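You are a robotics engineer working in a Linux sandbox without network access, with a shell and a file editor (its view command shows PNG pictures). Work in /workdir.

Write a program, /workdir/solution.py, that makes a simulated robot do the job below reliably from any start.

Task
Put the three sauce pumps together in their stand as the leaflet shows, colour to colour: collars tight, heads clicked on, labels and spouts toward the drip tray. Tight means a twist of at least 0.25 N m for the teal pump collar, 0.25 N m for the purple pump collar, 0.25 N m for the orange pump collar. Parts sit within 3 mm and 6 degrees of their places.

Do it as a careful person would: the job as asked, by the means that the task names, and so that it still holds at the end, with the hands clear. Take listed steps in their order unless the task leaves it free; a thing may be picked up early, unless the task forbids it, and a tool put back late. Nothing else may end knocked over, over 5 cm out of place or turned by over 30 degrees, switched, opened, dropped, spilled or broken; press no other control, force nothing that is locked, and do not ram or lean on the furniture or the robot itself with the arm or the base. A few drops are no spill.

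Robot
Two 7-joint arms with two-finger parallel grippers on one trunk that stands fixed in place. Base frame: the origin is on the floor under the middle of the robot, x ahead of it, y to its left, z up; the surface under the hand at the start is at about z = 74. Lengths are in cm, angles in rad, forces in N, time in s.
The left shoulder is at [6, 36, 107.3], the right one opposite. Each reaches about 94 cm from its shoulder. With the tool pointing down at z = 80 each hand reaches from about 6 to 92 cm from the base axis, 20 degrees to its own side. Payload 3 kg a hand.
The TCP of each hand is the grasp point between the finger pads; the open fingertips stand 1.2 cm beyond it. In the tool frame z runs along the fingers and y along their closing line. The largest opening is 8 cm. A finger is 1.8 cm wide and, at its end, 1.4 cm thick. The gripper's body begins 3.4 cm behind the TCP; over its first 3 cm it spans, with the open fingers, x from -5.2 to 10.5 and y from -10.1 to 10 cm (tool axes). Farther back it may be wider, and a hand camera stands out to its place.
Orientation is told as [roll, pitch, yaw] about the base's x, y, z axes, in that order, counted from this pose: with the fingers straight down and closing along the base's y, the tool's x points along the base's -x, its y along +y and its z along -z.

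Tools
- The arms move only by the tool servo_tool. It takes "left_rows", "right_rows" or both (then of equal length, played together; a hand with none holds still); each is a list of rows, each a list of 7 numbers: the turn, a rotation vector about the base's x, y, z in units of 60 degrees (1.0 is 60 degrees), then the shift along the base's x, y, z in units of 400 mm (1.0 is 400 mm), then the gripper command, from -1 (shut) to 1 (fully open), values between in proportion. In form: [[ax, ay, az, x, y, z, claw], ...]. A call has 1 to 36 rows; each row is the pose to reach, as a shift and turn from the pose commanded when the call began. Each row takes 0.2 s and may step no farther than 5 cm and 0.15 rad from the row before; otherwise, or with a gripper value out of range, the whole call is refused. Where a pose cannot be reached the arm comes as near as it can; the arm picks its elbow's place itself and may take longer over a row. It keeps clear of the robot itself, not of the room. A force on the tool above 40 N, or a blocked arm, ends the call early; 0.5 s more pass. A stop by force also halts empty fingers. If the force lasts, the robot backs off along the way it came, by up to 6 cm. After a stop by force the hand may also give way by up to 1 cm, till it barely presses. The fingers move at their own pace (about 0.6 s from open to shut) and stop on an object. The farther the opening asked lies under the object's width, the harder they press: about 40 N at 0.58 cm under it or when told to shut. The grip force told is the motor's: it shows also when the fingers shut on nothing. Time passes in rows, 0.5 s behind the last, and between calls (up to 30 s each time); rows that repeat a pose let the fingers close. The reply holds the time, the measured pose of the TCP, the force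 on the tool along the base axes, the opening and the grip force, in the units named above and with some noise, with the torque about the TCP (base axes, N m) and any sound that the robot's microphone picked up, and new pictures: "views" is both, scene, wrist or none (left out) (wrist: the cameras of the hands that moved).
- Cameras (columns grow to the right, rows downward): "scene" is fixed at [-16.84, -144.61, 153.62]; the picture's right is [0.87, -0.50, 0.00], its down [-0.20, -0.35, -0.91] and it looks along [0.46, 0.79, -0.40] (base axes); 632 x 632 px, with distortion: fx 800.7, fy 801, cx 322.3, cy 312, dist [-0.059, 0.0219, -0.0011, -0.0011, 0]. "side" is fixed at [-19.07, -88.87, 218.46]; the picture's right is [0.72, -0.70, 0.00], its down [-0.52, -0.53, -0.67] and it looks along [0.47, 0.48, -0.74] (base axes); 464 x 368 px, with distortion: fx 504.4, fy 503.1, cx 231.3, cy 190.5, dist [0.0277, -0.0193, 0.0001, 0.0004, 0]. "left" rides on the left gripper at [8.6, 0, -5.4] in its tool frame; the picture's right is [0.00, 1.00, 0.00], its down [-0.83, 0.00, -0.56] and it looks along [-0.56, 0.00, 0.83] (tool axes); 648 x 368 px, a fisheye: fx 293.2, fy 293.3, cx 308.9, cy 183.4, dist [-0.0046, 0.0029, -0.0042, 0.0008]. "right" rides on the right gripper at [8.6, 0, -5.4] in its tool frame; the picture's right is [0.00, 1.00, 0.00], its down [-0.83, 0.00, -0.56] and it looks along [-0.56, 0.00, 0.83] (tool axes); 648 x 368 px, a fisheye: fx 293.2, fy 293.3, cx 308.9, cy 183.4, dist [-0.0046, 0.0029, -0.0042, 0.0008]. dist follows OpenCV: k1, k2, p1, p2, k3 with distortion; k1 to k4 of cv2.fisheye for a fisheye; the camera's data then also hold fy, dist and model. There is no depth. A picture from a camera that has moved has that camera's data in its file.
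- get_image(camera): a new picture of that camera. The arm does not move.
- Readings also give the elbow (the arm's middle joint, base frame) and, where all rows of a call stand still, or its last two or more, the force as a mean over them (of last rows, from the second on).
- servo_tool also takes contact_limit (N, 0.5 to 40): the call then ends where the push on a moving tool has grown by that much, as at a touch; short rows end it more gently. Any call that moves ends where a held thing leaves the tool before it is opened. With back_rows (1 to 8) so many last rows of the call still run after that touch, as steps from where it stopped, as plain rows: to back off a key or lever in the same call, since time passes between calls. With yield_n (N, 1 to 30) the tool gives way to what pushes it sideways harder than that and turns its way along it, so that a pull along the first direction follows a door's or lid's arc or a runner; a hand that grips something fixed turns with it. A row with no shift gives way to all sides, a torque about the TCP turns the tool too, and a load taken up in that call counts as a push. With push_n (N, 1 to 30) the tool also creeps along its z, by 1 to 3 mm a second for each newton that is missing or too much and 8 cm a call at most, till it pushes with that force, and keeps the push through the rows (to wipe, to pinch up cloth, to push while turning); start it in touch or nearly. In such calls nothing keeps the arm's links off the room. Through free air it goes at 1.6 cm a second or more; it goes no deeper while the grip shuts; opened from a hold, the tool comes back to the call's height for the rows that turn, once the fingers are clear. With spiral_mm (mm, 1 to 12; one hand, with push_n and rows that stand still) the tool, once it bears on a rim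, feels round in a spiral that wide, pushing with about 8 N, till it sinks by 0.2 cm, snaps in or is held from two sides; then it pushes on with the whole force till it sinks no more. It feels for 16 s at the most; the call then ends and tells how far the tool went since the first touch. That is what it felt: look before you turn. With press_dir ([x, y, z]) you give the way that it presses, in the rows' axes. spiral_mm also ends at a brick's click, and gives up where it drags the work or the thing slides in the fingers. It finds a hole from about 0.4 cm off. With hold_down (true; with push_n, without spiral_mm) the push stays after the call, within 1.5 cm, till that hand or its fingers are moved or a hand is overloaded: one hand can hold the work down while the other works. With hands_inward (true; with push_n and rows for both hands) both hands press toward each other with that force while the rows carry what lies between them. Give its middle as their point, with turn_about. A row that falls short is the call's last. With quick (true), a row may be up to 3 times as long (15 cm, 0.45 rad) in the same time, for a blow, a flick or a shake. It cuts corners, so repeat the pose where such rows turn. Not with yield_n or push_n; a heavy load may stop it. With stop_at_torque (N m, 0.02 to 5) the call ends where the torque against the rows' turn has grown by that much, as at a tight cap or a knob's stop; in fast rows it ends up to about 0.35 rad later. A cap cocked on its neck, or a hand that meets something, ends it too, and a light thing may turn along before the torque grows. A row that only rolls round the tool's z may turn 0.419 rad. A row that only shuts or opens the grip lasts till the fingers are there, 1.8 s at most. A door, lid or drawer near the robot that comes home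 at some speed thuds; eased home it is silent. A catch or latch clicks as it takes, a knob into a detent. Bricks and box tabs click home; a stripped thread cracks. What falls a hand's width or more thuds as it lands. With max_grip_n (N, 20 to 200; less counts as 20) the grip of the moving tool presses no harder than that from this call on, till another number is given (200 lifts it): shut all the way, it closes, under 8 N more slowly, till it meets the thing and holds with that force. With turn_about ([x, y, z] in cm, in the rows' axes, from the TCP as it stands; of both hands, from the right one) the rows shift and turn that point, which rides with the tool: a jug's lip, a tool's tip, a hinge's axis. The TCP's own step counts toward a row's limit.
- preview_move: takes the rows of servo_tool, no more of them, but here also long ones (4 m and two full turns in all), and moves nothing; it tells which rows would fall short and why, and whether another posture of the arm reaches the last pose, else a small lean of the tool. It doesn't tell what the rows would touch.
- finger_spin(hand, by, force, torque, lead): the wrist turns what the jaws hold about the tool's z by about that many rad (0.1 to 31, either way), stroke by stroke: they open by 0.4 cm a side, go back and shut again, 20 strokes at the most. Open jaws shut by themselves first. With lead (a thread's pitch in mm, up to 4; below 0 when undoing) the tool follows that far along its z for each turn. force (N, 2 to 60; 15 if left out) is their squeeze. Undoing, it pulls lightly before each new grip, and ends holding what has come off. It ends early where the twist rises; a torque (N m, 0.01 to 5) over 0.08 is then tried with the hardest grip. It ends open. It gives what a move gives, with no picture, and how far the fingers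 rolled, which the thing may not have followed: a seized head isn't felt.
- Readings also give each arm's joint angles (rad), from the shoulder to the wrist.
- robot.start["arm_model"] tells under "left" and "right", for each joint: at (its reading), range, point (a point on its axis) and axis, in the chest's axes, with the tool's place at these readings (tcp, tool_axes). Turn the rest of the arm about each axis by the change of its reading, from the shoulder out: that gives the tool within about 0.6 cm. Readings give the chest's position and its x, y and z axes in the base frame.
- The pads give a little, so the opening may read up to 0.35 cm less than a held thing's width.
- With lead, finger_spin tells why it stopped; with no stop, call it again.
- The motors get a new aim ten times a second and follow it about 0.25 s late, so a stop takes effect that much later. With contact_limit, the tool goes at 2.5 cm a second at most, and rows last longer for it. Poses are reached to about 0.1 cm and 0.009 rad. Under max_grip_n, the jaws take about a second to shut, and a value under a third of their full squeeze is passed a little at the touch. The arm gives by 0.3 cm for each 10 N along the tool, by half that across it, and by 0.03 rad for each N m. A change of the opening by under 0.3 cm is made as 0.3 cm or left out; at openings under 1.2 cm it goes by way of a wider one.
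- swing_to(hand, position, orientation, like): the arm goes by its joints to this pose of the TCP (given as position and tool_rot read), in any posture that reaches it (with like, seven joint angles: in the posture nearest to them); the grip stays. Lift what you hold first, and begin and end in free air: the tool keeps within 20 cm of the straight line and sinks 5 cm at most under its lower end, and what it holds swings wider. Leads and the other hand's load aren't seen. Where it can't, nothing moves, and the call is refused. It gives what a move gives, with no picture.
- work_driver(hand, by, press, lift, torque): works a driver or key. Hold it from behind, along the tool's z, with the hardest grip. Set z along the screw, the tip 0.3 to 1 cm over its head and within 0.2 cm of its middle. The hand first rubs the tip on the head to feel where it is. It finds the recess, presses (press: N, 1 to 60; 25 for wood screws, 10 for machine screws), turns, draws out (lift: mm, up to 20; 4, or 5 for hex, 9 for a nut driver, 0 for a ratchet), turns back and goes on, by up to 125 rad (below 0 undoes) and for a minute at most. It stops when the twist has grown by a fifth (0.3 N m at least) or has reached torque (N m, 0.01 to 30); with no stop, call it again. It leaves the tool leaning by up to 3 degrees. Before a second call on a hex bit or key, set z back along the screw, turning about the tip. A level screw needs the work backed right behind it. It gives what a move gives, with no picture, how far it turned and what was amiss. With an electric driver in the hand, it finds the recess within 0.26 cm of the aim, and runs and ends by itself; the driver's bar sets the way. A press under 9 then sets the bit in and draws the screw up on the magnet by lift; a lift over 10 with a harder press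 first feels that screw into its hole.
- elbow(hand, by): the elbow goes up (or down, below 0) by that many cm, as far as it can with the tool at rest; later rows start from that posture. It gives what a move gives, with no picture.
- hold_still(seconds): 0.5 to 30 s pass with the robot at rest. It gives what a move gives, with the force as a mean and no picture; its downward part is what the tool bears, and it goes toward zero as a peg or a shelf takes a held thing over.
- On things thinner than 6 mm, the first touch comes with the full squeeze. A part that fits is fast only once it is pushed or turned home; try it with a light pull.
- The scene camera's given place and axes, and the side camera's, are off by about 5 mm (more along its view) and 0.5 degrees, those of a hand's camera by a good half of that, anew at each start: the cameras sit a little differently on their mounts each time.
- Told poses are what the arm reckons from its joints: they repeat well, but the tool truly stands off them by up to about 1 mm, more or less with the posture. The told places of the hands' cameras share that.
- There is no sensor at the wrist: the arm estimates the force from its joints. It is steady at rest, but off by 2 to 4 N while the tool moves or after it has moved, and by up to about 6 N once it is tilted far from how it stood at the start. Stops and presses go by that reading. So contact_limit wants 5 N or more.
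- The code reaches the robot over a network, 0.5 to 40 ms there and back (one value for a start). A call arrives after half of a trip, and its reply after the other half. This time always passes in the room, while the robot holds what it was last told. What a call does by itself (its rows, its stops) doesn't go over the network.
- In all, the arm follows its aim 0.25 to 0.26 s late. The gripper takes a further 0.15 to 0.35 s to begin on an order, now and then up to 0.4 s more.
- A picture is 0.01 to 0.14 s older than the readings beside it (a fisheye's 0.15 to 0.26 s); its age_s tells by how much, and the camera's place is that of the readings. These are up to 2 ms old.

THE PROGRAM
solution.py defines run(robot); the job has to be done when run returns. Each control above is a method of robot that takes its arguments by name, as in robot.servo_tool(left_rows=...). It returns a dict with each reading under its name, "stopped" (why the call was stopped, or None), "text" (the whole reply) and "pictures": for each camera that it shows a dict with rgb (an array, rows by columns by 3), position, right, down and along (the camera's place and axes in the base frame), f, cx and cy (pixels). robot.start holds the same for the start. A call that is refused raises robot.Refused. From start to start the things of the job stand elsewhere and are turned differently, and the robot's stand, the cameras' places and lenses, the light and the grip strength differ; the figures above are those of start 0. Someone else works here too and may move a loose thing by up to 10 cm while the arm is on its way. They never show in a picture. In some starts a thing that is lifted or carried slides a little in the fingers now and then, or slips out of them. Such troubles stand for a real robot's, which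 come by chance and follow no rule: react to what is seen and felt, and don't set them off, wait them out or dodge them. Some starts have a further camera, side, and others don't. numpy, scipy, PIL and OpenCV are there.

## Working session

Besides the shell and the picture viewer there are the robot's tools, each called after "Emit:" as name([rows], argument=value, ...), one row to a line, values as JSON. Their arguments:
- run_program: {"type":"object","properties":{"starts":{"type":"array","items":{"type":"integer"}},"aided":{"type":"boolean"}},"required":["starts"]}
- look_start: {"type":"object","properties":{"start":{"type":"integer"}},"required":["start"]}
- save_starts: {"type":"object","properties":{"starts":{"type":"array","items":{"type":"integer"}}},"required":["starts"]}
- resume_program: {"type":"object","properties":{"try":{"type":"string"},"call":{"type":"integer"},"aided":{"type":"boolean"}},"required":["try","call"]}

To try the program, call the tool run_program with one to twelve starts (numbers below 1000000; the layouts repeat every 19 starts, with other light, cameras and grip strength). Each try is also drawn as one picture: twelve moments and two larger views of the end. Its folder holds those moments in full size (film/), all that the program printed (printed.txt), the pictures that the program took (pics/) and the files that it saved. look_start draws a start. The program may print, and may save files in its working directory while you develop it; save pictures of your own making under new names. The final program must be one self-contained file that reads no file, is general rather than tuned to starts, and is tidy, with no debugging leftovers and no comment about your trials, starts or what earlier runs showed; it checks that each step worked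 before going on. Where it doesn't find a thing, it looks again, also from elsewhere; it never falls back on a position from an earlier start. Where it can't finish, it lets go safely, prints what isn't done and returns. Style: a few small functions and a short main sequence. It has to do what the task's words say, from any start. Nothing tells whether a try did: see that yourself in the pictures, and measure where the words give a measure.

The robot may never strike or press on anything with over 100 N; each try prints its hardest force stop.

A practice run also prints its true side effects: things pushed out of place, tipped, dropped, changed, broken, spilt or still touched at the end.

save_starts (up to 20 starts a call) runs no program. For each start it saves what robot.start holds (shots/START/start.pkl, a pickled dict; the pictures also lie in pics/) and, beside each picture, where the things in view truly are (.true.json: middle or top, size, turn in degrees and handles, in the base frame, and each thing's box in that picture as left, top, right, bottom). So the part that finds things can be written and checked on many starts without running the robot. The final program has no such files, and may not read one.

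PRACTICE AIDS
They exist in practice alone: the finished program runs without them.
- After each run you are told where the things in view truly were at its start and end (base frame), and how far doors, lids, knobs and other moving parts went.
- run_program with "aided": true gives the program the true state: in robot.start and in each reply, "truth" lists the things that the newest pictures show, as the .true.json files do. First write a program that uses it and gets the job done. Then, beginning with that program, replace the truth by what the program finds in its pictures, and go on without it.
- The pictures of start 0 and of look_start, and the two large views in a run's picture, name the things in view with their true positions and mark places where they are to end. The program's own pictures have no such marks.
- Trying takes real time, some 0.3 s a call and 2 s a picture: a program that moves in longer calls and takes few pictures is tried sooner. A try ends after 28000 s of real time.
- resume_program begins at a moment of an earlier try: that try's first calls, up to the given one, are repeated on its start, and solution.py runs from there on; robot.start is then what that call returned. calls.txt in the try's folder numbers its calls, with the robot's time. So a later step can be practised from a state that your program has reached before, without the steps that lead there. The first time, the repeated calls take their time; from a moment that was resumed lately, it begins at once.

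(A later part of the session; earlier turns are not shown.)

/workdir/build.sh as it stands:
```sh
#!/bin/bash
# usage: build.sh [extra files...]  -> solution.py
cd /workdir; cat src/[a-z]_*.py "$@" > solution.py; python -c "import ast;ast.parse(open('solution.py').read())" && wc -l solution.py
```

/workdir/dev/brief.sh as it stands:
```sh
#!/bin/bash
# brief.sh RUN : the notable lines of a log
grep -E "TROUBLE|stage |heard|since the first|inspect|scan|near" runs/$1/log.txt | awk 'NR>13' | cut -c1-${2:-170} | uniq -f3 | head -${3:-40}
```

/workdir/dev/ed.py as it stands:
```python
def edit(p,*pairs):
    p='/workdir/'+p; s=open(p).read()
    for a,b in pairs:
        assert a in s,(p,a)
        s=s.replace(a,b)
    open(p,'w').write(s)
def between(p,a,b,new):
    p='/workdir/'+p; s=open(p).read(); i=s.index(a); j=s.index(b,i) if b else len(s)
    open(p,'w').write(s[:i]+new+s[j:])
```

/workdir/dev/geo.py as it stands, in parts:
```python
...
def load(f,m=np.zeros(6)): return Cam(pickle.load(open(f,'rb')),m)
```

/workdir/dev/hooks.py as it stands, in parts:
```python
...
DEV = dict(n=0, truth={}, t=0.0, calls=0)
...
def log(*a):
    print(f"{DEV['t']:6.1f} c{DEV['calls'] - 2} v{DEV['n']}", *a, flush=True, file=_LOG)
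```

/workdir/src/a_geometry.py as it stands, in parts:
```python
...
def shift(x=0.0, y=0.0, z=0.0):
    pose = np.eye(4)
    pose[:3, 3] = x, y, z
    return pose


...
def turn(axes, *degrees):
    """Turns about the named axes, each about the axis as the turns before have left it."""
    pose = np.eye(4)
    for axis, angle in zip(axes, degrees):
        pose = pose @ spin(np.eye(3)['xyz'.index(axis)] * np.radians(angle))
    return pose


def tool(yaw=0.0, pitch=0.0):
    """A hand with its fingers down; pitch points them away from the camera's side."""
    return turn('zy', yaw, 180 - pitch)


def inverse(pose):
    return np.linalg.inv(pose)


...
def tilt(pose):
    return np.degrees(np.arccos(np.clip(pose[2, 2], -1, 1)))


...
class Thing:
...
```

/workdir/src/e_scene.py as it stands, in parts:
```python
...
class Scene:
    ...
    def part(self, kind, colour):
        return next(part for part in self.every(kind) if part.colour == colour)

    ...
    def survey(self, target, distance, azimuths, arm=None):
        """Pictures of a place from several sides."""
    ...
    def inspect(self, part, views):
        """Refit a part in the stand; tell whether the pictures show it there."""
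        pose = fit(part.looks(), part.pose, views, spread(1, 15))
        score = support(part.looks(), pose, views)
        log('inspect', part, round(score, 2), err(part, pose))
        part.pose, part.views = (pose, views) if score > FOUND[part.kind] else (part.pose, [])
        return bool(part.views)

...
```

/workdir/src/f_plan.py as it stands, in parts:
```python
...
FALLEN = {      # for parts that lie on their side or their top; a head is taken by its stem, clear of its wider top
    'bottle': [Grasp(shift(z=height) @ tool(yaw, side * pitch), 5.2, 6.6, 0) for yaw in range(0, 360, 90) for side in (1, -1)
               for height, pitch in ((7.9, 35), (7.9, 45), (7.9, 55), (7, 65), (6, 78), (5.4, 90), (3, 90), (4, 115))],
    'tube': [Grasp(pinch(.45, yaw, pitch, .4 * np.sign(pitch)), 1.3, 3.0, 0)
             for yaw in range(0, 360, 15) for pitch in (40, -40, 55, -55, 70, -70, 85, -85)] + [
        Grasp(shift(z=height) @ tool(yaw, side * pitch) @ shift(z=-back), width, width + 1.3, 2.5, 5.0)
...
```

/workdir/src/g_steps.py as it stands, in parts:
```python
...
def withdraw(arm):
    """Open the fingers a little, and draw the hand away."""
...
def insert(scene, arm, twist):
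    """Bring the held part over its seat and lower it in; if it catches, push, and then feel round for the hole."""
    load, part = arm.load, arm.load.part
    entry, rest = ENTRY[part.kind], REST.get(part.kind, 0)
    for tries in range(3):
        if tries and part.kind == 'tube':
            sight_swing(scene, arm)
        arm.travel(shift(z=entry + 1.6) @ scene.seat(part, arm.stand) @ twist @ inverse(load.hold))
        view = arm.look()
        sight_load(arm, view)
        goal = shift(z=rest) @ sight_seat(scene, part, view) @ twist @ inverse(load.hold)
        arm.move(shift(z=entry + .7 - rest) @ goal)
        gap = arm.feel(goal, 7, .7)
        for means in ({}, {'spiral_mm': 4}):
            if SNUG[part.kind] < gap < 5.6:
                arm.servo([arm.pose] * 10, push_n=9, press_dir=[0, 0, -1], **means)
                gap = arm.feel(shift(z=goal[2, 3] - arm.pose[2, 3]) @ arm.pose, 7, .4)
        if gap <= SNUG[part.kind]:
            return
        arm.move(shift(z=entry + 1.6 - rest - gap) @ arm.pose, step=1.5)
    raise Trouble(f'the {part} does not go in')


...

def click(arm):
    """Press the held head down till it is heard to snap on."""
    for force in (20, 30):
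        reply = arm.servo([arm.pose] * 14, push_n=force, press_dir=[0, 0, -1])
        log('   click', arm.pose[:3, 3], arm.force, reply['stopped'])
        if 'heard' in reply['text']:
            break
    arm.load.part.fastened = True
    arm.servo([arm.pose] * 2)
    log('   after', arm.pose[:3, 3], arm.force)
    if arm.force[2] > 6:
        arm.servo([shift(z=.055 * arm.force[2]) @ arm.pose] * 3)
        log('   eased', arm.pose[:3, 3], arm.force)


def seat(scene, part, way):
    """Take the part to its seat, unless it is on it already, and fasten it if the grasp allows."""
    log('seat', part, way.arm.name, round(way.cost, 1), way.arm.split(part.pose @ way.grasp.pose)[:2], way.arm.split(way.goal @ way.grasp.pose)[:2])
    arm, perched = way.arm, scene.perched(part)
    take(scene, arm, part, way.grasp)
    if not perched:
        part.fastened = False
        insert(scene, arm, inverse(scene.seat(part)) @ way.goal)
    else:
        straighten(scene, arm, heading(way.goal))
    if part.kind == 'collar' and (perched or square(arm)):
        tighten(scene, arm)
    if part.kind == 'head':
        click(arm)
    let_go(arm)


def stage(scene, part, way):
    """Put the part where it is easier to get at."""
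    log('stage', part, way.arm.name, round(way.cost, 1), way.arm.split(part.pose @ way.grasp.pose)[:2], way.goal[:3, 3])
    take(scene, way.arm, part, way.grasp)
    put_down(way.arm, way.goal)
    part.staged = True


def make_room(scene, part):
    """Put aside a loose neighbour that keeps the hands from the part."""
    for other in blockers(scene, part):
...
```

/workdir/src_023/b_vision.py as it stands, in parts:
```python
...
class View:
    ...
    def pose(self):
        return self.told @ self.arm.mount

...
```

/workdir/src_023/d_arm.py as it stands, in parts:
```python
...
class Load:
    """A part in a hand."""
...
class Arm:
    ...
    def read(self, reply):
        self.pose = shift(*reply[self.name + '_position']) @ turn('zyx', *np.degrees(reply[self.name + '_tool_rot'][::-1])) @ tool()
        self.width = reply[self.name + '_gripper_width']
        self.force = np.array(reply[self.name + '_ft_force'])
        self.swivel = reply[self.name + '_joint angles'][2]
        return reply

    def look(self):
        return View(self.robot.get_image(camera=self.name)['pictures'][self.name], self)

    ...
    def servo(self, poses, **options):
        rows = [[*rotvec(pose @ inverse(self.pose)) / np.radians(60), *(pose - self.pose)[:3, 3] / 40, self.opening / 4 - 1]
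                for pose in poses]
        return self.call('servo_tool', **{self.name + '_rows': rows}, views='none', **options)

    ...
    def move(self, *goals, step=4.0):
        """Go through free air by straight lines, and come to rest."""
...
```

```bash
cd /workdir && grep -h -A3 -E "^ *[0-9.]+ c[0-9]+ v[0-9]+    click" runs/026_*/log.txt | cut -c1-150 | grep -v "^--" | awk '{$1="";$2="";$3="";print}' | head -90
```

```text
   click [70.23 -2.42 90.95] [-2.9 -3.1 18.9] None
   after [70.28 -2.41 90.95] [-3.3 -3.9 19.2]
   eased [70.15 -2.39 90.96] [-0.5 -1. 3.4]
   let go 0.51 [-0.09 0.01 -0.02 -0.06 -0.29 0.43] [67.71 -2.38 89.82] yaw 0.6 tilt 0.4 ERR [-0.09 0.12 -0.08] yaw 0.6 truetilt 1
   click [70.38 6.13 90.93] [-3. -4.3 20.7] None
   after [70.39 6.13 90.93] [-3. -4.2 20.7]
   eased [70.3 6.04 90.95] [0.7 0.2 2.8]
   let go 0.52 [-0.05 0.02 -0.05 -0.11 -0.02 0.2 ] [67.88 6.1 89.86] yaw 0.1 tilt 0.3 ERR [-0.02 0.1 -0.04] yaw 0.1 truetilt 1
   click [70.17 14.48 90.9 ] [ 0.4 4. 18.5] None
   after [70.17 14.47 90.9 ] [ 0.5 3.9 18.5]
   eased [70.11 14.49 90.9 ] [3.3 1.8 3.2]
   let go 0.6 [-0.02 -0.02 -0.04 -0.08 0.01 0.25] [67.69 14.45 89.8 ] yaw 0.7 tilt 0.5 ERR [-0.11 -0.05 -0.1 ] yaw -0.3 truetilt 2
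   click [ 75.36 -12.49 90.89] [-3.3 -3.5 19.4] None
   after [ 75.36 -12.48 90.89] [-3.1 -3.3 19.3]
   eased [ 75.18 -12.49 90.89] [ 1.3 -0.8 4. ]
   let go 0.55 [-0.03 -0.03 -0.01 0.11 -0.22 -0.01] [ 72.75 -12.52 89.78] yaw 0.1 tilt 0.3 ERR [-0.05 -0.02 -0.02] yaw 0.1 truetilt
   click [75.29 -3.94 90.88] [-4.3 -2.8 19.5] None
   after [75.29 -3.94 90.88] [-4.4 -2.8 19.4]
   eased [75.18 -3.99 90.87] [-2.6 0.1 6.1]
   let go 0.58 [-0.01 0.01 -0.04 -0.02 0.03 0.67] [72.81 -3.98 89.83] yaw 0.6 tilt 0.3 ERR [ 0.01 -0.08 -0.07] yaw -0.4 truetilt 1
   click [75.3 4.43 90.84] [-3.9 -0.4 19.8] None
   after [75.3 4.43 90.83] [-3.8 -0.5 19.7]
   eased [75.22 4.49 90.83] [-1.4 -3.4 3.7]
   let go 0.59 [ 0.02 -0.09 -0.04 0.11 0.12 -0.75] [72.81 4.41 89.79] yaw -0.7 tilt 0.3 ERR [ 0.01 0.01 -0.11] yaw -0.7 truetilt
   click [69.77 4.69 88.61] [-0.4 -0.3 19. ] None
   after [69.78 4.69 88.61] [-0.9 0. 17.4]
   eased [69.73 4.7 88.84] [0.8 2.2 0.3]
   let go 0.0 [-0. 0. 0. 0. -0. 0.] [69.72 2.27 90.14] yaw 75.4 tilt 0.2 ERR [ 2.52 -0.63 -12.96] yaw 0.4 truetilt 22
   click [ 70.22 -12.45 90.96] [-2.9 0.2 19.6] None
   after [ 70.22 -12.45 90.95] [-2.8 0.1 19.8]
   eased [ 70.05 -12.45 90.96] [0.1 0.9 1.2]
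   let go 0.48 [ 0.01 0. -0.02 0.02 -0.01 0.53] [ 67.69 -12.46 89.85] yaw 0.7 tilt 0.3 ERR [-0.01 0.04 -0.05] yaw 0.7 truetilt
   click [69.53 -3.81 88.28] [ 1.9 0.5 19. ] None
   after [69.54 -3.81 88.27] [ 2.1 0.4 19.1]
   eased [69.39 -3.88 88.45] [1.3 2.9 2.2]
   let go 0.49 [ 0.03 -0.02 0. 0.03 0.35 0.9 ] [69.44 -6.31 89.78] yaw 76.3 tilt 0.5 ERR [-0.16 -0.01 -0.02] yaw 0.3 truetilt 1
   click [70.17 -3.93 90.82] [-0.9 -2.7 20.7] None
   click [70.3 -3.91 89.64] [-1.7 -0.7 29.1] None
   after [70.3 -3.9 89.63] [-1.5 -0.7 28.9]
   eased [70.09 -3.94 89.68] [3.1 1.1 4.6]
   let go 0.33 [ 0.15 -0.01 0.01 -0.03 0.49 -0.1 ] [67.88 -3.92 88.64] yaw -0.7 tilt 0.4 ERR [-0.02 -0.02 -1.26] yaw 0.3 truetilt 2
   click [ 70.21 -12.4 90.9 ] [-2.6 -1.8 20.3] None
   after [ 70.21 -12.39 90.9 ] [-2.6 -1.8 20.3]
   eased [ 70.02 -12.46 90.91] [ 1.8 1.8 -0.8]
   let go 0.55 [ 0.01 0.01 -0.01 -0.07 -0.09 0.08] [ 67.64 -12.45 89.87] yaw -0.0 tilt 0.2 ERR [-0.16 0.05 -0.03] yaw -0.0 truetil
   click [69.99 -3.94 90.81] [-0.3 -1.8 19.7] None
   after [70. -3.93 90.81] [-0.2 -1.6 19.7]
   eased [69.95 -3.96 90.83] [2. 0.2 1.8]
   let go 0.7 [ 0.04 0.01 -0.04 -0.06 -0.27 0.13] [67.68 -3.98 89.89] yaw -0.1 tilt 0.3 ERR [-0.02 0.02 0.09] yaw -0.1 truetilt 1
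   click [70.13 4.61 90.89] [-3.8 -1.1 19.7] None
   after [70.12 4.62 90.89] [-3.9 -0.9 19.6]
   eased [70.02 4.58 90.87] [-1.2 1.5 4.2]
   let go 0.54 [-0.03 0.01 -0.05 -0.12 0.01 -0.28] [67.64 4.62 89.79] yaw -0.6 tilt 0.4 ERR [-0.16 0.02 -0.11] yaw -0.6 truetilt 1
   click [70.38 -2.39 90.79] [-4.6 -4.4 19.5] None
   after [70.38 -2.38 90.79] [-4.7 -4.1 19.4]
   eased [70.24 -2.37 90.8 ] [-2.4 -2.4 4.3]
   let go 0.55 [-0.08 0. -0.02 -0.1 -0.29 0.83] [67.72 -2.37 89.85] yaw 0.5 tilt 0.3 ERR [-0.08 0.03 -0.05] yaw -0.5 truetilt 2
   click [70.28 6.16 90.87] [-4.4 -2.2 20.2] None
   after [70.28 6.17 90.87] [-4.1 -2.3 20.2]
   eased [70.19 6.06 90.88] [0.7 1.8 1.6]
   let go 0.54 [ 0.1 0.09 -0. -0.06 0.07 0.37] [67.94 6.17 89.88] yaw -0.2 tilt 0.0 ERR [ 0.04 0.07 -0.02] yaw -0.2 truetilt 1
   click [70.25 14.51 91.19] [-3.8 0.7 18.9] None
   after [70.25 14.51 91.18] [-3.9 0.7 18.9]
   eased [70.1 14.52 91.21] [ 1.9 -1.8 4.3]
   let go 0.58 [ 0.04 -0.01 -0.04 -0.13 0.18 -0.73] [67.8 14.57 89.86] yaw -1.1 tilt 0.2 ERR [ 0. 0.07 -0.04] yaw -1.1 truetilt 1
   click [ 75.34 -12.5 90.97] [-4.4 -3.8 19.5] None
   after [ 75.34 -12.49 90.97] [-4.4 -3.7 19.4]
   eased [ 75.25 -12.49 90.97] [-0.3 -1. 4. ]
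   let go 0.46 [-0.07 -0.02 -0.02 -0.02 -0.17 0.74] [ 72.81 -12.51 89.86] yaw 0.8 tilt 0.2 ERR [ 0.01 -0.01 -0.04] yaw -0.2 truetilt
   click [75.29 -4.01 90.89] [-3.5 0.5 20.1] None
   after [75.28 -4.01 90.89] [-3.8 0.3 20. ]
   eased [75.21 -4.02 90.9 ] [0.6 1.8 2.3]
   let go 0.56 [-0.05 0.03 -0.03 -0.13 -0.04 0.52] [72.78 -3.98 89.81] yaw 0.3 tilt 0.4 ERR [-0.02 0.02 -0.09] yaw 0.3 truetilt 1
   click [75.39 4.55 90.84] [-6.3 -4.7 20. ] None
   after [75.39 4.55 90.83] [-6.3 -4.7 19.9]
   eased [75.28 4.52 90.84] [-0.9 -0.4 6.2]
   let go 0.47 [ 0.16 0.03 0. -0.05 0.32 0.7 ] [73.04 4.55 89.88] yaw 0.5 tilt 0.2 ERR [ 0.24 0.05 -0.02] yaw 0.5 truetilt 2
   click [70.14 -2.44 90.89] [-5.2 -3.4 20.7] None
   after [70.14 -2.43 90.89] [-5.1 -3.1 20.9]
   eased [70.06 -2.48 90.89] [-0.8 -0.6 1. ]
   let go 0.5 [ 0.01 -0.01 -0.01 0.01 -0.01 -0.13] [67.71 -2.46 89.81] yaw -0.5 tilt 0.2 ERR [-0.09 0.04 -0.09] yaw -0.5 truetilt 1
   click [70.12 6. 90.88] [-2.5 -3.8 19.8] None
   after [70.12 6.01 90.88] [-2.5 -3.6 19.7]
   eased [70.05 5.97 90.89] [ 0. -0.3 3.7]
   let go 0.59 [-0.01 -0. -0.03 0.02 0.08 1.1 ] [67.7 5.95 89.81] yaw 0.9 tilt 0.3 ERR [-0.1 0.05 -0.09] yaw -0.1 truetilt 1
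   click [70.21 14.43 90.87] [-3.4 3.1 19.6] None
   after [70.21 14.43 90.87] [-3.3 2.9 19.6]
   eased [70.08 14.39 90.89] [0.6 1. 1.2]
   let go 0.58 [ 0.08 -0.03 -0.04 -0.02 0.35 -0.82] [67.78 14.35 89.79] yaw -0.8 tilt 0.3 ERR [-0.02 -0.15 -0.11] yaw 0.2 truetilt 2
```

```bash
cd /workdir && grep -B22 -A3 "89.64" runs/026_start140/log.txt | cut -c1-250; for s in 134 136 140 142 144 150; do echo == $s; dev/brief.sh 026_start$s 150 | grep -v "heard: snap" | head -24; done
```

```text
== 134
 105.0 c52 v24 scan tray 0.86 [53.34 29.45 76.  ] yaw 85.2 tilt 0.0 ERR [-0.06 -0.05 -0.  ] yaw 0.2 truetilt 0
 134.3 c66 v28 stage orange collar right 3.5 (array([-0.54,  0.01,  0.  ]), np.float64(100.42501964341827)) [47.93  5.99 74.  ]
 804.4 c279 v82 TROUBLE the orange head is not where it was
 825.5 c291 v87 scan orange head 0.88 [ 68.23 -33.81  76.17] yaw -3.4 tilt 11.2 ERR [-0.07 -0.01 -0.03] yaw -0.4 truetilt 11
 841.5 c299 v91   near orange head 0.88 [ 68.26 -33.8   76.17] yaw -3.2 tilt 10.9 ERR [-0.04  0.   -0.03] yaw -0.2 truetilt 11
 956.3 c360 v106 inspect orange head 0.67 [67.78 -2.45 89.95] yaw 0.3 tilt 1.7 ERR [-0.02  0.05  0.05] yaw 0.3 truetilt 1
 956.3 c360 v106 inspect purple head 0.82 [67.84  6.05 89.9 ] yaw 0.6 tilt 1.3 ERR [-0.06  0.05 -0.  ] yaw 0.6 truetilt 1
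 956.3 c360 v106 inspect teal head 0.76 [67.69 14.53 89.95] yaw 1.2 tilt 1.1 ERR [-0.11  0.03  0.05] yaw 0.2 truetilt 2
== 136
 138.0 c67 v32   near bottle 0.83 [73.64 45.53 76.55] yaw 111.9 tilt 90.0
 138.0 c67 v32 scan bottle 0.72 [85.5  31.62 80.32] yaw -100.6 tilt 1.7
 138.0 c67 v32 scan tray 0.77 [64.28 26.26 76.  ] yaw 0.7 tilt 0.0 ERR [-0.02 -0.04 -0.  ] yaw -0.3 truetilt 0
 183.7 c90 v40 stage orange collar right 3.7 (array([-0.44,  0.01,  0.  ]), np.float64(92.95387015361763)) [53.04 -3.96 73.99]
 215.6 c106 v44 stage teal head right 6.8 (array([-0.19, -0.33,  0.  ]), np.float64(-30.096496833765656)) [45.81  4.78 73.99]
 316.3 c158 v59 inspect teal bottle 0.65 [75.15  4.45 80.4 ] yaw -0.5 tilt 1.8 ERR [-0.05 -0.05  0.  ] yaw -0.5 truetilt 0
 332.2 c166 v63 stage bottle left 4.7 (array([-0.57, -0.23,  0.  ]), np.float64(-68.05688579200796)) [ 48.02 -12.95  73.99]
 617.4 c270 v93 TROUBLE the purple collar is not where it was
 639.0 c282 v98 scan purple collar 0.95 [ 59.33 -50.28  75.  ] yaw -39.2 tilt 0.0 ERR [ 0.03 -0.08  0.  ] yaw 0.0 truetilt 0
 988.0 c389 v124 inspect orange head 0.69 [ 72.87 -12.58  89.79] yaw 0.5 tilt 2.1 ERR [ 0.07 -0.08 -0.01] yaw 0.5 truetilt 0
 988.0 c389 v124 inspect purple head 0.78 [72.83 -4.   89.78] yaw 0.8 tilt 0.9 ERR [ 0.03 -0.1  -0.12] yaw -0.2 truetilt 1
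 988.0 c389 v124 inspect teal head 0.72 [72.85  4.44 89.89] yaw -0.6 tilt 0.7 ERR [ 0.05  0.04 -0.01] yaw -0.6 truetilt 2
== 140
 123.5 c60 v28   near bottle 0.82 [68.22 46.01 76.56] yaw 92.4 tilt 90.0
 123.5 c60 v28 scan tray 0.69 [52.57 31.62 75.89] yaw 66.2 tilt 5.3 ERR [-0.23  0.12 -0.11] yaw -0.8 truetilt 6
 142.5 c68 v32   near tray 0.69 [52.62 31.57 75.87] yaw 66.7 tilt 6.1 ERR [-0.18  0.07 -0.13] yaw -0.3 truetilt 6
 212.6 c100 v40 stage purple bottle left 4.4 (array([-0.78, -0.03,  0.  ]), np.float64(92.35578733980375)) [47.89 -3.83 74.  ]
 275.0 c133 v48 stage teal bottle left 2.9 (array([ 0.41, -0.31,  0.  ]), np.float64(-104.45495745765098)) [47.89 -3.83 74.  ]
 832.0 c316 v95 inspect orange head 0.69 [ 67.62 -12.44  89.89] yaw 0.1 tilt 1.3 ERR [-0.18  0.06 -0.01] yaw 0.1 truetilt 1
 832.0 c316 v95 inspect purple head 0.79 [67.57 -3.95 89.79] yaw -0.0 tilt 0.4 ERR [-0.13  0.05 -0.01] yaw -0.0 truetilt 1
 832.0 c316 v95 inspect teal head 0.72 [67.65  4.6  89.94] yaw -0.4 tilt 0.6 ERR [-0.15  0.    0.04] yaw -0.4 truetilt 1
== 142
 778.6 c283 v81 inspect orange head 0.68 [67.73 -2.43 89.97] yaw 0.2 tilt 1.8 ERR [-0.07 -0.03  0.07] yaw -0.8 truetilt 1
 778.6 c283 v81 inspect purple head 0.8 [67.85  6.12 89.9 ] yaw -0.3 tilt 1.0 ERR [-0.05  0.02 -0.  ] yaw -0.3 truetilt 1
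 778.6 c283 v81 inspect teal head 0.75 [67.86 14.57 89.96] yaw -0.3 tilt 0.7 ERR [0.06 0.07 0.06] yaw -0.3 truetilt 1
== 144
 224.3 c108 v42 stage orange bottle left 2.7 (array([-0.03, -0.35,  0.  ]), np.float64(-5.670234172152696)) [52.85 -3.91 74.  ]
 835.8 c294 v90 inspect orange head 0.76 [ 72.8  -12.54  89.81] yaw 0.6 tilt 2.4 ERR [-0.   -0.04 -0.09] yaw -0.4 truetilt 1
 910.0 c337 v101 inspect teal head 0.72 [72.69  4.48 89.86] yaw 0.3 tilt 3.8 ERR [-0.11 -0.02 -0.04] yaw 0.3 truetilt 2
 925.5 c344 v104 inspect orange head 0.68 [ 72.79 -12.52  89.99] yaw 0.7 tilt 1.6 ERR [-0.01 -0.02  0.09] yaw -0.3 truetilt 1
 925.5 c344 v104 inspect purple head 0.77 [72.8  -4.01 89.91] yaw 0.7 tilt 0.3 ERR [ 0.   -0.01  0.01] yaw 0.7 truetilt 1
 925.5 c344 v104 inspect teal head 0.77 [72.89  4.52 89.99] yaw 0.5 tilt 2.7 ERR [0.09 0.02 0.09] yaw 0.5 truetilt 2
== 150
 786.5 c296 v84 inspect orange head 0.66 [67.77 -2.56 89.88] yaw 0.0 tilt 1.3 ERR [-0.03 -0.06 -0.02] yaw 0.0 truetilt 1
 786.5 c296 v84 inspect purple head 0.82 [67.73  5.86 89.87] yaw 1.2 tilt 0.9 ERR [-0.07 -0.04 -0.03] yaw 0.2 truetilt 1
 786.5 c296 v84 inspect teal head 0.73 [67.71 14.43 89.99] yaw -0.7 tilt 1.3 ERR [-0.09 -0.07  0.09] yaw 0.3 truetilt 2
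```

```bash
cd /workdir && grep -B16 -A4 "89.64" runs/026_start139/log.txt | cut -c1-250; echo; grep -B16 -A8 "89.64" runs/026_start140/log.txt | cut -c1-250; grep -l "29.1\]" runs/026*/log.txt; echo; sed -n '/seat orange head/,$p' runs/026_start144/log.txt | cut -c1-230 | head -60
```

```text
1533.7 c594 v196       [right p=[69.53 -3.81 88.28] w=1.66 F=[ 1.9  0.5 19. ]] ['heard: snap']
1533.7 c594 v196    click [69.53 -3.81 88.28] [ 1.9  0.5 19. ] None
1534.6 c595 v196    after [69.54 -3.81 88.27] [ 2.1  0.4 19.1]
1535.7 c596 v196    eased [69.39 -3.88 88.45] [1.3 2.9 2.2]
1538.7 c599 v197    let go 0.49 [ 0.03 -0.02  0.    0.03  0.35  0.9 ] [69.44 -6.31 89.78] yaw 76.3 tilt 0.5 ERR [-0.16 -0.01 -0.02] yaw 0.3 truetilt 1
1552.9 c605 v200    stand 0.62 [66.83 -4.01 75.5 ] yaw 0.3 tilt 0.0 ERR [-0.17 -0.01  0.  ] yaw 0.3 truetilt 0
1552.9 c605 v200 inspect purple head 0.69 [69.48 -6.26 89.86] yaw 75.2 tilt 1.6 ERR [-0.12  0.04  0.06] yaw -0.8 truetilt 1
1552.9 c605 v200 seat purple head right 2.0 (array([-0.03, -0.01,  0.  ]), np.float64(75.21176230461481)) (array([-0., -0.,  0.]), np.float64(-0.25819809575631325))
1559.6 c607 v201    confirm [0.54 0.58] 0.02
1559.6 c607 v201    refit [69.49 -6.25 89.83] yaw 75.7 tilt 1.6 ERR [-0.11  0.05  0.03] yaw -0.3 truetilt 1
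1561.0 c609 v202    confirm [0.52 0.54] 0.02
1561.0 c609 v202    refit [69.49 -6.24 89.82] yaw 75.9 tilt 2.0 ERR [-0.11  0.06  0.02] yaw -0.1 truetilt 1
1564.1 c611 v202    feel -0.04 [2.3 1.4 0.5] 
1565.4 c612 v202    grip 2.47 [2.5 1.5 0.1]
1570.8 c614 v202    feel -0.04 [ 1.9  0.3 -0.3] stopped in row 2 (right hand): the force on the tool changed
1574.1 c615 v202    click [70.17 -3.93 90.82] [-0.9 -2.7 20.7] None
1577.4 c616 v202    click [70.3  -3.91 89.64] [-1.7 -0.7 29.1] None
1578.3 c617 v202    after [70.3  -3.9  89.63] [-1.5 -0.7 28.9]
1579.4 c618 v202    eased [70.09 -3.94 89.68] [3.1 1.1 4.6]
1583.7 c622 v203    let go 0.33 [ 0.15 -0.01  0.01 -0.03  0.49 -0.1 ] [67.88 -3.92 88.64] yaw -0.7 tilt 0.4 ERR [-0.02 -0.02 -1.26] yaw 0.3 truetilt 2
1595.0 c628 v206    stand 0.67 [66.82 -3.97 75.5 ] yaw 0.2 tilt 0.0 ERR [-0.18  0.03  0.  ] yaw 0.2 truetilt 0

runs/026_start139/log.txt

 792.5 c270 v83 seat orange head right 1.6 (array([ 0., -0.,  0.]), np.float64(-0.19062777144128518)) (array([-0., -0.,  0.]), np.float64(-0.3000579206155436))
 803.3 c273 v84    confirm [0.77 0.8 ] 0.02
 803.3 c273 v84    refit [ 63.96 -41.84  76.5 ] yaw -0.6 tilt 0.0 ERR [ 0.06 -0.04 -0.  ] yaw -0.6 truetilt 0
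 804.7 c275 v85    confirm [0.63 0.68] 0.12
 804.7 c275 v85    refit [ 63.96 -41.83  76.5 ] yaw -0.5 tilt 0.0 ERR [ 0.06 -0.03 -0.  ] yaw -0.5 truetilt 0
 807.8 c277 v85    feel 0.04 [0.5 1.4 0.3] 
 808.9 c278 v85    grip 2.46 [0.4 1.3 0.3]
 813.2 c280 v86    in hand 0.66 0.66 0.17 [ 0.01  0.07 -0.1  -0.2  -1.95 -0.39] was [ 72.72 -12.55  92.61] yaw -0.1 tilt 0.3 ERR [0.02 0.05 0.01] yaw -1.1 truetilt 0 now [ 72.75 -12.5   92.63] yaw 0.3 tilt 2.2 ERR [0.05 0.1  0.03]
 813.2 c280 v86    stand 0.71 [72.05 -3.98 75.5 ] yaw -0.1 tilt 0.0 ERR [0.05 0.02 0.  ] yaw -0.1 truetilt 0
 813.2 c280 v86    under 0.62 [ 75.18 -12.46  85.4 ] yaw -0.1 tilt 0.0 ERR [0.08 0.04 0.  ] yaw 0.0 truetilt 0
 816.2 c282 v86    feel 0.07 [ 0.  -0.9 -0.3] stopped in row 7 (right hand): the force on the tool changed
 819.5 c283 v86       [right p=[ 75.34 -12.5   90.97] w=2.46 F=[-4.4 -3.8 19.5]] ['heard: snap']
 819.5 c283 v86    click [ 75.34 -12.5   90.97] [-4.4 -3.8 19.5] None
 820.4 c284 v86    after [ 75.34 -12.49  90.97] [-4.4 -3.7 19.4]
 821.5 c285 v86    eased [ 75.25 -12.49  90.97] [-0.3 -1.   4. ]
 824.8 c288 v87    let go 0.46 [-0.07 -0.02 -0.02 -0.02 -0.17  0.74] [ 72.81 -12.51  89.86] yaw 0.8 tilt 0.2 ERR [ 0.01 -0.01 -0.04] yaw -0.2 truetilt 1
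 835.8 c294 v90    stand 0.7 [72.03 -4.07 75.5 ] yaw 0.1 tilt 0.0 ERR [ 0.03 -0.07  0.  ] yaw 0.1 truetilt 0
 835.8 c294 v90 inspect orange head 0.76 [ 72.8  -12.54  89.81] yaw 0.6 tilt 2.4 ERR [-0.   -0.04 -0.09] yaw -0.4 truetilt 1
 835.8 c294 v90 DONE orange head [ 72.8  -12.54  89.81] yaw 0.6 tilt 2.4 ERR [-0.   -0.04 -0.09] yaw -0.4 truetilt 1
 835.8 c294 v90 seat purple head right 2.1 (array([ 0., -0.,  0.]), np.float64(0.008934553534864165)) (array([-0., -0.,  0.]), np.float64(-0.3000579206155436))
 842.7 c296 v91    confirm [0.85 0.9 ] 0.07
 842.7 c296 v91    refit [ 63.99 -34.04  76.5 ] yaw -0.1 tilt 0.0 ERR [ 0.09 -0.04 -0.  ] yaw -0.1 truetilt 0
 844.0 c298 v92    confirm [0.72 0.9 ] 0.06
 844.0 c298 v92    refit [ 63.99 -34.01  76.5 ] yaw -0.2 tilt 0.0 ERR [ 0.09 -0.01 -0.  ] yaw -0.2 truetilt 0
 847.1 c300 v92    feel -0.03 [0.2 0.3 1.6] 
 848.2 c301 v92    grip 2.49 [0.3 0.3 1.6]
 852.5 c303 v93    in hand 0.67 0.67 0.13 [ 0.01  0.05 -0.09 -0.16 -1.23 -0.61] was [72.78 -4.01 92.64] yaw 0.4 tilt 0.3 ERR [ 0.08 -0.01 -0.06] yaw -0.6 truetilt 1 now [72.79 -3.99 92.68] yaw 1.0 tilt 1.4 ERR [ 0.09  0.01 -0.02] 
 852.5 c303 v93    stand 0.63 [72.02 -4.03 75.5 ] yaw -0.1 tilt 0.0 ERR [ 0.02 -0.03  0.  ] yaw -0.1 truetilt 0
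 852.5 c303 v93    under 0.69 [75.15 -4.   85.4 ] yaw -0.1 tilt 0.0 ERR [ 0.05 -0.    0.  ] yaw 0.0 truetilt 0
 855.8 c305 v93    feel -0.21 [ 0.6  0.9 -3.3] stopped in row 7 (right hand): the force on the tool changed
 859.1 c306 v93       [right p=[75.29 -4.01 90.89] w=2.49 F=[-3.5  0.5 20.1]] ['heard: snap']
 859.1 c306 v93    click [75.29 -4.01 90.89] [-3.5  0.5 20.1] None
 860.0 c307 v93    after [75.28 -4.01 90.89] [-3.8  0.3 20. ]
 861.1 c308 v93    eased [75.21 -4.02 90.9 ] [0.6 1.8 2.3]
 864.1 c311 v94    let go 0.56 [-0.05  0.03 -0.03 -0.13 -0.04  0.52] [72.78 -3.98 89.81] yaw 0.3 tilt 0.4 ERR [-0.02  0.02 -0.09] yaw 0.3 truetilt 1
 864.1 c311 v94 DONE purple head [72.78 -3.98 89.81] yaw 0.3 tilt 0.4 ERR [-0.02  0.02 -0.09] yaw 0.3 truetilt 1
 864.1 c311 v94 seat teal head right 2.8 (array([ 0.06, -0.2 ,  0.  ]), np.float64(17.365734755725754)) (array([-0.  , -0.21,  0.  ]), np.float64(-0.3000579206155436))
 869.1 c313 v95    confirm [0.53 0.9 ] 0.11
 869.1 c313 v95    refit [ 65.28 -25.92  76.5 ] yaw 17.0 tilt 0.0 ERR [ 0.08 -0.02 -0.  ] yaw -0.0 truetilt 0
 870.5 c315 v96    confirm [0.52 0.81] 0.07
 870.5 c315 v96    refit [ 65.26 -25.89  76.5 ] yaw 16.6 tilt 0.0 ERR [ 0.06  0.01 -0.  ] yaw -0.4 truetilt 0
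 872.4 c317 v96    feel -0.01 [1.4 0.2 1.2] 
 874.3 c318 v96    feel -0.01 [-1.9  0.3  1. ] 
 875.4 c319 v96    grip 2.49 [-1.5 -0.5  0. ]
 879.7 c321 v97    in hand 0.62 0.62 0.23 [-0.    0.04 -0.21 -0.11 -0.54 -0.09] was [72.79  4.45 92.73] yaw -0.1 tilt 0.2 ERR [ 0.09  0.05 -0.07] yaw -0.1 truetilt 1 now [72.76  4.48 92.92] yaw -0.0 tilt 0.5 ERR [0.06 0.08 0.12] y
 879.7 c321 v97    stand 0.67 [72.02 -4.02 75.5 ] yaw -0.0 tilt 0.0 ERR [ 0.02 -0.02  0.  ] yaw -0.0 truetilt 0
 879.7 c321 v97    under 0.76 [75.17  4.52 85.4 ] yaw -0.0 tilt 0.0 ERR [0.07 0.02 0.  ] yaw 0.0 truetilt 0
 883.0 c323 v97    feel -0.16 [ 1.3  0.5 -1.4] stopped in row 7 (right hand): the force on the tool changed
 886.3 c324 v97       [right p=[75.39  4.55 90.84] w=2.49 F=[-6.3 -4.7 20. ]] ['heard: snap']
 886.3 c324 v97    click [75.39  4.55 90.84] [-6.3 -4.7 20. ] None
 887.2 c325 v97    after [75.39  4.55 90.83] [-6.3 -4.7 19.9]
 888.3 c326 v97    eased [75.28  4.52 90.84] [-0.9 -0.4  6.2]
 892.6 c330 v98    let go 0.47 [ 0.16  0.03  0.   -0.05  0.32  0.7 ] [73.04  4.55 89.88] yaw 0.5 tilt 0.2 ERR [ 0.24  0.05 -0.02] yaw 0.5 truetilt 2
 910.0 c337 v101    stand 0.72 [71.8  -3.99 75.5 ] yaw -0.4 tilt 0.0 ERR [-0.2   0.01  0.  ] yaw -0.4 truetilt 0
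 910.0 c337 v101 inspect teal head 0.72 [72.69  4.48 89.86] yaw 0.3 tilt 3.8 ERR [-0.11 -0.02 -0.04] yaw 0.3 truetilt 2
 910.0 c337 v101 DONE teal head [72.69  4.48 89.86] yaw 0.3 tilt 3.8 ERR [-0.11 -0.02 -0.04] yaw 0.3 truetilt 2
 925.5 c344 v104    stand 0.75 [72.05 -4.01 75.5 ] yaw -0.2 tilt 0.0 ERR [ 0.05 -0.01  0.  ] yaw -0.2 truetilt 0
 925.5 c344 v104 inspect orange head 0.68 [ 72.79 -12.52  89.99] yaw 0.7 tilt 1.6 ERR [-0.01 -0.02  0.09] yaw -0.3 truetilt 1
 925.5 c344 v104 DONE orange head [ 72.79 -12.52  89.99] yaw 0.7 tilt 1.6 ERR [-0.01 -0.02  0.09] yaw -0.3 truetilt 1
 925.5 c344 v104 inspect purple head 0.77 [72.8  -4.01 89.91] yaw 0.7 tilt 0.3 ERR [ 0.   -0.01  0.01] yaw 0.7 truetilt 1
```

```bash
cd /workdir && cat dev/ed.py; grep -E "head.*truetilt (8[0-9]|9[0-9]|10[0-9])|refit.*truetilt (8[0-9]|9[0-9]|10[0-9])" runs/02[036]_*/log.txt | cut -c1-175 | grep -v 026_start139 | head -50
```

```text
def edit(p,*pairs):
    p='/workdir/'+p; s=open(p).read()
    for a,b in pairs:
        assert a in s,(p,a)
        s=s.replace(a,b)
    open(p,'w').write(s)
def between(p,a,b,new):
    p='/workdir/'+p; s=open(p).read(); i=s.index(a); j=s.index(b,i) if b else len(s)
    open(p,'w').write(s[:i]+new+s[j:])
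runs/020_start82/log.txt:  62.9 c34 v18 scan teal head 0.8 [ 62.82 -18.71  74.99] yaw -168.0 tilt 100.5 ERR [0.12 0.09 0.09] yaw -91.0 truetilt 92
runs/020_start82/log.txt:  85.6 c43 v22   near teal head 0.83 [ 62.7  -18.72  74.96] yaw -168.5 tilt 92.7 ERR [0.   0.08 0.06] yaw -91.5 truetilt 92
runs/020_start82/log.txt: 250.9 c113 v48    refit [79.27 45.41 76.56] yaw 98.3 tilt 90.0 ERR [ 0.07 -0.09 -0.04] yaw 0.3 truetilt 90
runs/020_start82/log.txt: 252.3 c115 v49    refit [79.27 45.41 76.56] yaw 98.2 tilt 90.0 ERR [ 0.07 -0.09 -0.04] yaw 0.2 truetilt 90
runs/020_start82/log.txt: 820.4 c275 v95    refit [ 62.7  -18.71  74.96] yaw -168.7 tilt 92.0 ERR [0.   0.09 0.06] yaw -91.7 truetilt 92
runs/020_start82/log.txt: 821.8 c277 v96    refit [ 62.7  -18.7   74.98] yaw -169.1 tilt 92.1 ERR [-0.    0.1   0.08] yaw -92.1 truetilt 92
runs/020_start82/log.txt: 849.5 c291 v99    refit [48.48 -3.73 75.11] yaw -156.5 tilt 95.5 ERR [-0.02 -0.03  0.21] yaw -91.5 truetilt 92
runs/020_start82/log.txt: 850.9 c293 v100    refit [48.49 -3.76 75.04] yaw -155.6 tilt 93.6 ERR [-0.01 -0.06  0.14] yaw -90.6 truetilt 92
runs/020_start83/log.txt: 242.2 c104 v45    refit [68.29 45.78 76.56] yaw 92.3 tilt 90.0 ERR [-0.01 -0.22 -0.04] yaw -0.7 truetilt 90
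runs/020_start83/log.txt: 243.7 c106 v46    refit [68.32 45.8  76.56] yaw 92.3 tilt 90.0 ERR [ 0.02 -0.2  -0.04] yaw -0.7 truetilt 90
runs/023_start117/log.txt:1110.0 c397 v126 scan orange head 0.85 [ 68.98 -39.59  76.17] yaw 11.9 tilt 96.7 ERR [ 0.08 -0.09  0.07] yaw -91.1 truetilt 92
runs/023_start117/log.txt:1125.7 c405 v130   near orange head 0.84 [ 68.99 -39.62  76.17] yaw 11.1 tilt 93.7 ERR [ 0.09 -0.12  0.07] yaw -91.9 truetilt 92
runs/023_start117/log.txt:1136.6 c408 v131    refit [ 68.96 -39.6   76.21] yaw 11.7 tilt 97.0 ERR [ 0.06 -0.1   0.11] yaw -91.3 truetilt 92
runs/023_start117/log.txt:1138.0 c410 v132    refit [ 68.94 -39.58  76.23] yaw 12.1 tilt 96.3 ERR [ 0.04 -0.08  0.13] yaw -90.9 truetilt 92
runs/023_start117/log.txt:1167.7 c424 v135    refit [52.44  0.63 74.85] yaw -37.8 tilt 95.0 ERR [ 0.04 -0.07 -0.05] yaw -91.8 truetilt 92
runs/023_start117/log.txt:1169.1 c426 v136    refit [52.41  0.66 74.91] yaw -38.5 tilt 95.8 ERR [ 0.01 -0.04  0.01] yaw -92.5 truetilt 92
runs/023_start125/log.txt: 882.2 c305 v91 scan purple head 0.91 [ 72.71 -30.23  76.18] yaw 15.4 tilt 92.1 ERR [-0.09 -0.13  0.08] yaw 91.4 truetilt 92
runs/023_start125/log.txt: 898.1 c313 v95   near purple head 0.91 [ 72.71 -30.21  76.17] yaw 15.4 tilt 93.8 ERR [-0.09 -0.11  0.07] yaw 91.4 truetilt 92
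runs/023_start125/log.txt: 915.5 c323 v100 scan purple head 0.92 [ 72.7  -30.21  76.19] yaw 15.2 tilt 92.4 ERR [-0.1  -0.11  0.09] yaw 91.2 truetilt 92
runs/023_start125/log.txt: 931.1 c331 v104   near purple head 0.89 [ 72.72 -30.22  76.21] yaw 15.2 tilt 93.6 ERR [-0.08 -0.12  0.11] yaw 91.2 truetilt 92
runs/023_start125/log.txt: 948.6 c341 v109 scan purple head 0.91 [ 72.7  -30.2   76.17] yaw 14.9 tilt 92.0 ERR [-0.1  -0.1   0.07] yaw 90.9 truetilt 92
runs/023_start125/log.txt: 964.2 c349 v113   near purple head 0.9 [ 72.71 -30.22  76.2 ] yaw 15.4 tilt 93.0 ERR [-0.09 -0.12  0.1 ] yaw 91.4 truetilt 92
runs/023_start125/log.txt: 981.7 c359 v118 scan purple head 0.92 [ 72.7  -30.21  76.19] yaw 15.2 tilt 92.5 ERR [-0.1  -0.11  0.09] yaw 91.2 truetilt 92
runs/023_start125/log.txt: 997.2 c367 v122   near purple head 0.9 [ 72.72 -30.22  76.21] yaw 15.3 tilt 92.8 ERR [-0.08 -0.12  0.11] yaw 91.3 truetilt 92
runs/023_start125/log.txt:1014.8 c377 v127 scan purple head 0.92 [ 72.71 -30.21  76.19] yaw 15.2 tilt 92.5 ERR [-0.09 -0.11  0.09] yaw 91.2 truetilt 92
runs/023_start125/log.txt:1030.5 c385 v131   near purple head 0.9 [ 72.7  -30.23  76.21] yaw 15.4 tilt 93.6 ERR [-0.1  -0.13  0.11] yaw 91.4 truetilt 92
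runs/023_start125/log.txt:1030.5 c385 v131 GIVEN UP purple head [ 72.7  -30.23  76.21] yaw 15.4 tilt 93.6 ERR [-0.1  -0.13  0.11] yaw 91.4 truetilt 92
runs/023_start131/log.txt:1312.4 c466 v141    refit [60.17 11.73 79.22] yaw -61.8 tilt 84.7 ERR [ 0.07 -0.07  0.02] yaw 0.0 truetilt 92
runs/023_start131/log.txt:1313.8 c468 v142    refit [60.16 11.71 79.17] yaw -63.2 tilt 84.8 ERR [ 0.06 -0.09 -0.03] yaw 0.0 truetilt 92
runs/026_start140/log.txt: 219.0 c102 v41    refit [68.23 45.97 76.56] yaw 92.3 tilt 90.0 ERR [-0.07 -0.03 -0.04] yaw -0.7 truetilt 90
runs/026_start140/log.txt: 220.4 c104 v42    refit [68.25 45.99 76.56] yaw 92.3 tilt 90.0 ERR [-0.05 -0.01 -0.04] yaw -0.7 truetilt 90
```

```bash
cd /workdir && cp -r src src_026 && python - <<'E'
exec(open('dev/ed.py').read())
between('src/g_steps.py','def click(arm):','def seat(scene','''def click(arm):
    """Press the held head down till it snaps on, and ease off; fingers under its top stay low, to sink clear as they open."""
    for force in (20,) if arm.load.part.fastened else (20, 30):
        reply = arm.servo([arm.pose] * 14, push_n=force, press_dir=[0, 0, -1])
        log('   click', arm.pose[:3, 3], arm.force, reply['stopped'])
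        if 'heard' in reply['text']:
            break
    arm.load.part.fastened = True
    arm.servo([arm.pose] * 2)
    log('   after', arm.pose[:3, 3], arm.force)
    if arm.force[2] > 6:
        cm_per_newton = .055 if tilt(arm.pose @ tool()) < 60 else .02
        arm.servo([shift(z=cm_per_newton * arm.force[2]) @ arm.pose] * 3)
        log('   eased', arm.pose[:3, 3], arm.force)


''')
edit('src/g_steps.py',
('''    for tries in range(3):
        if tries and part.kind == 'tube':''','''    for ahead in (0, .25, -.25):
        if ahead and part.kind == 'tube':'''),
('''        arm.move(shift(z=entry + .7 - rest) @ goal)
''','''        goal[:2, 3] += ahead * goal[:2, 2]          # in a tilted hand, the part's place along the fingers is least sure
        arm.move(shift(z=entry + .7 - rest) @ goal)
'''),
('''    part.staged = True

''','''    part.staged = True
    if part.toppled:
        scene.inspect(part, scene.survey(part.middle, 22, (180, 100, -100)))

'''))
E
cat > dev/t_hook.py <<'E'

def run(robot):
    arm = Arm(robot, 'right'); arm.opening = 0
    def show(tag):
        v = arm.look()
        print(tag, arm.pose[:3, 3], arm.width, arm.force, [(t['name'][5:], t['centre'], t['tilt'], t['yaw']) for t in DEV['last'] if t['name'] in ('teal pump head', 'teal tasting bottle')])
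    head = Thing('head', 'teal', shift(70.1, 4.5, 88.5) @ turn('z', 75)); head.fastened = True
    arm.load = Load(head, FALLEN['head'][0], inverse(arm.pose) @ head.pose, 1.66)
    arm.servo([shift(z=-.3) @ arm.pose] * 3)
    click(arm)
    show('eased')
    grip = arm.grip
    def g(*a):
        grip(*a); show('open')
    arm.grip = g
    withdraw(arm)
    show('up')
E
./build.sh dev/hooks.py dev/t_hook.py
```

```text
1487 solution.py
```

Emit:
resume_program(try="026_start139", call=300, aided=true)

```text
start 139: the program ran to its end; ended at 851 s after 10 calls; force stops 0; side effects: none; picture: runs/028_start139/film.png
truly, at the start (base frame, cm): teal tasting bottle middle [77.0, 17.2, 80.6], turned 137.0 degrees; teal pump tube middle [77.8, -41.8, 82.8], turned 90.0 degrees; purple tasting bottle middle [66.3, 24.7, 80.6], turned 59.0 degrees; purple pump tube middle [77.8, -26.2, 82.8], turned 90.0 degrees; orange tasting bottle middle [79.2, 45.5, 76.6], turned 8.0 degrees; orange pump tube middle [77.8, -34.0, 82.8], turned 90.0 degrees; steel drip tray middle [55.2, 32.5, 76.0], turned -97.0 degrees; teal pump collar middle [66.6, -33.5, 76.2], turned -31.0 degrees; teal pump head middle [62.7, -18.8, 74.9], turned -167.0 degrees; purple pump collar middle [69.8, -41.8, 76.2], turned 90.0 degrees; purple pump head middle [58.9, -34.0, 76.5], turned -90.0 degrees; orange pump collar middle [72.4, -21.4, 76.0], turned -46.0 degrees; orange pump head middle [61.4, -42.1, 76.5], turned -90.0 degrees; pump stand middle [67.0, -4.0, 75.5], turned -90.0 degrees; grey bottle board middle [67.2, 27.2, 74.6], turned -97.0 degrees; grey parts board middle [67.3, -34.0, 79.6], turned -90.0 degrees
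truly, at the end (base frame, cm): teal tasting bottle middle [70.2, 4.6, 80.4], turned -90.0 degrees; teal pump tube middle [70.2, 4.5, 83.4], turned 108.0 degrees; purple tasting bottle middle [70.1, -4.0, 80.4], turned -88.0 degrees; purple pump tube middle [70.2, -4.0, 83.4], turned 88.0 degrees; orange tasting bottle middle [70.1, -12.5, 80.4], turned -88.0 degrees; orange pump tube middle [70.1, -12.5, 83.4], turned 85.0 degrees; steel drip tray middle [63.3, -4.0, 75.8], turned -90.0 degrees; teal pump collar middle [70.2, 4.6, 85.4], turned -178.0 degrees; teal pump head middle [69.6, 2.3, 89.9], turned -14.0 degrees; purple pump collar middle [70.1, -4.0, 85.4], turned -59.0 degrees; purple pump head middle [58.9, -34.0, 76.5], turned -90.0 degrees; orange pump collar middle [70.1, -12.5, 85.4], turned 25.0 degrees; orange pump head middle [61.4, -42.1, 76.5], turned -90.0 degrees; pump stand middle [67.0, -4.0, 75.5], turned -90.0 degrees; pump leaflet middle [95.3, -2.6, 87.3], turned -90.0 degrees; grey bottle board middle [67.2, 27.2, 74.6], turned -97.0 degrees
eased [69.87  4.67 88.57] 1.66 [ 2.2  1.  13.3] [('tasting bottle', [70.2, 4.6, 80.4], 0, -90.0), ('pump head', [69.5, 2.3, 89.8], 6, -14.0)]
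open [69.87  4.65 88.57] 2.95 [1.3 2.3 3.4] [('tasting bottle', [70.2, 4.6, 80.4], 0, -90.0), ('pump head', [69.6, 2.3, 89.9], 5, -14.0)]
up [ 66.95   5.45 102.31] 2.95 [2.3 1.1 3.5] [('tasting bottle', [70.2, 4.6, 80.4], 0, -90.0), ('pump head', [69.6, 2.3, 89.9], 5, -14.0)]
```

```bash
cd /workdir && ./build.sh dev/hooks.py
```

```text
1470 solution.py
```

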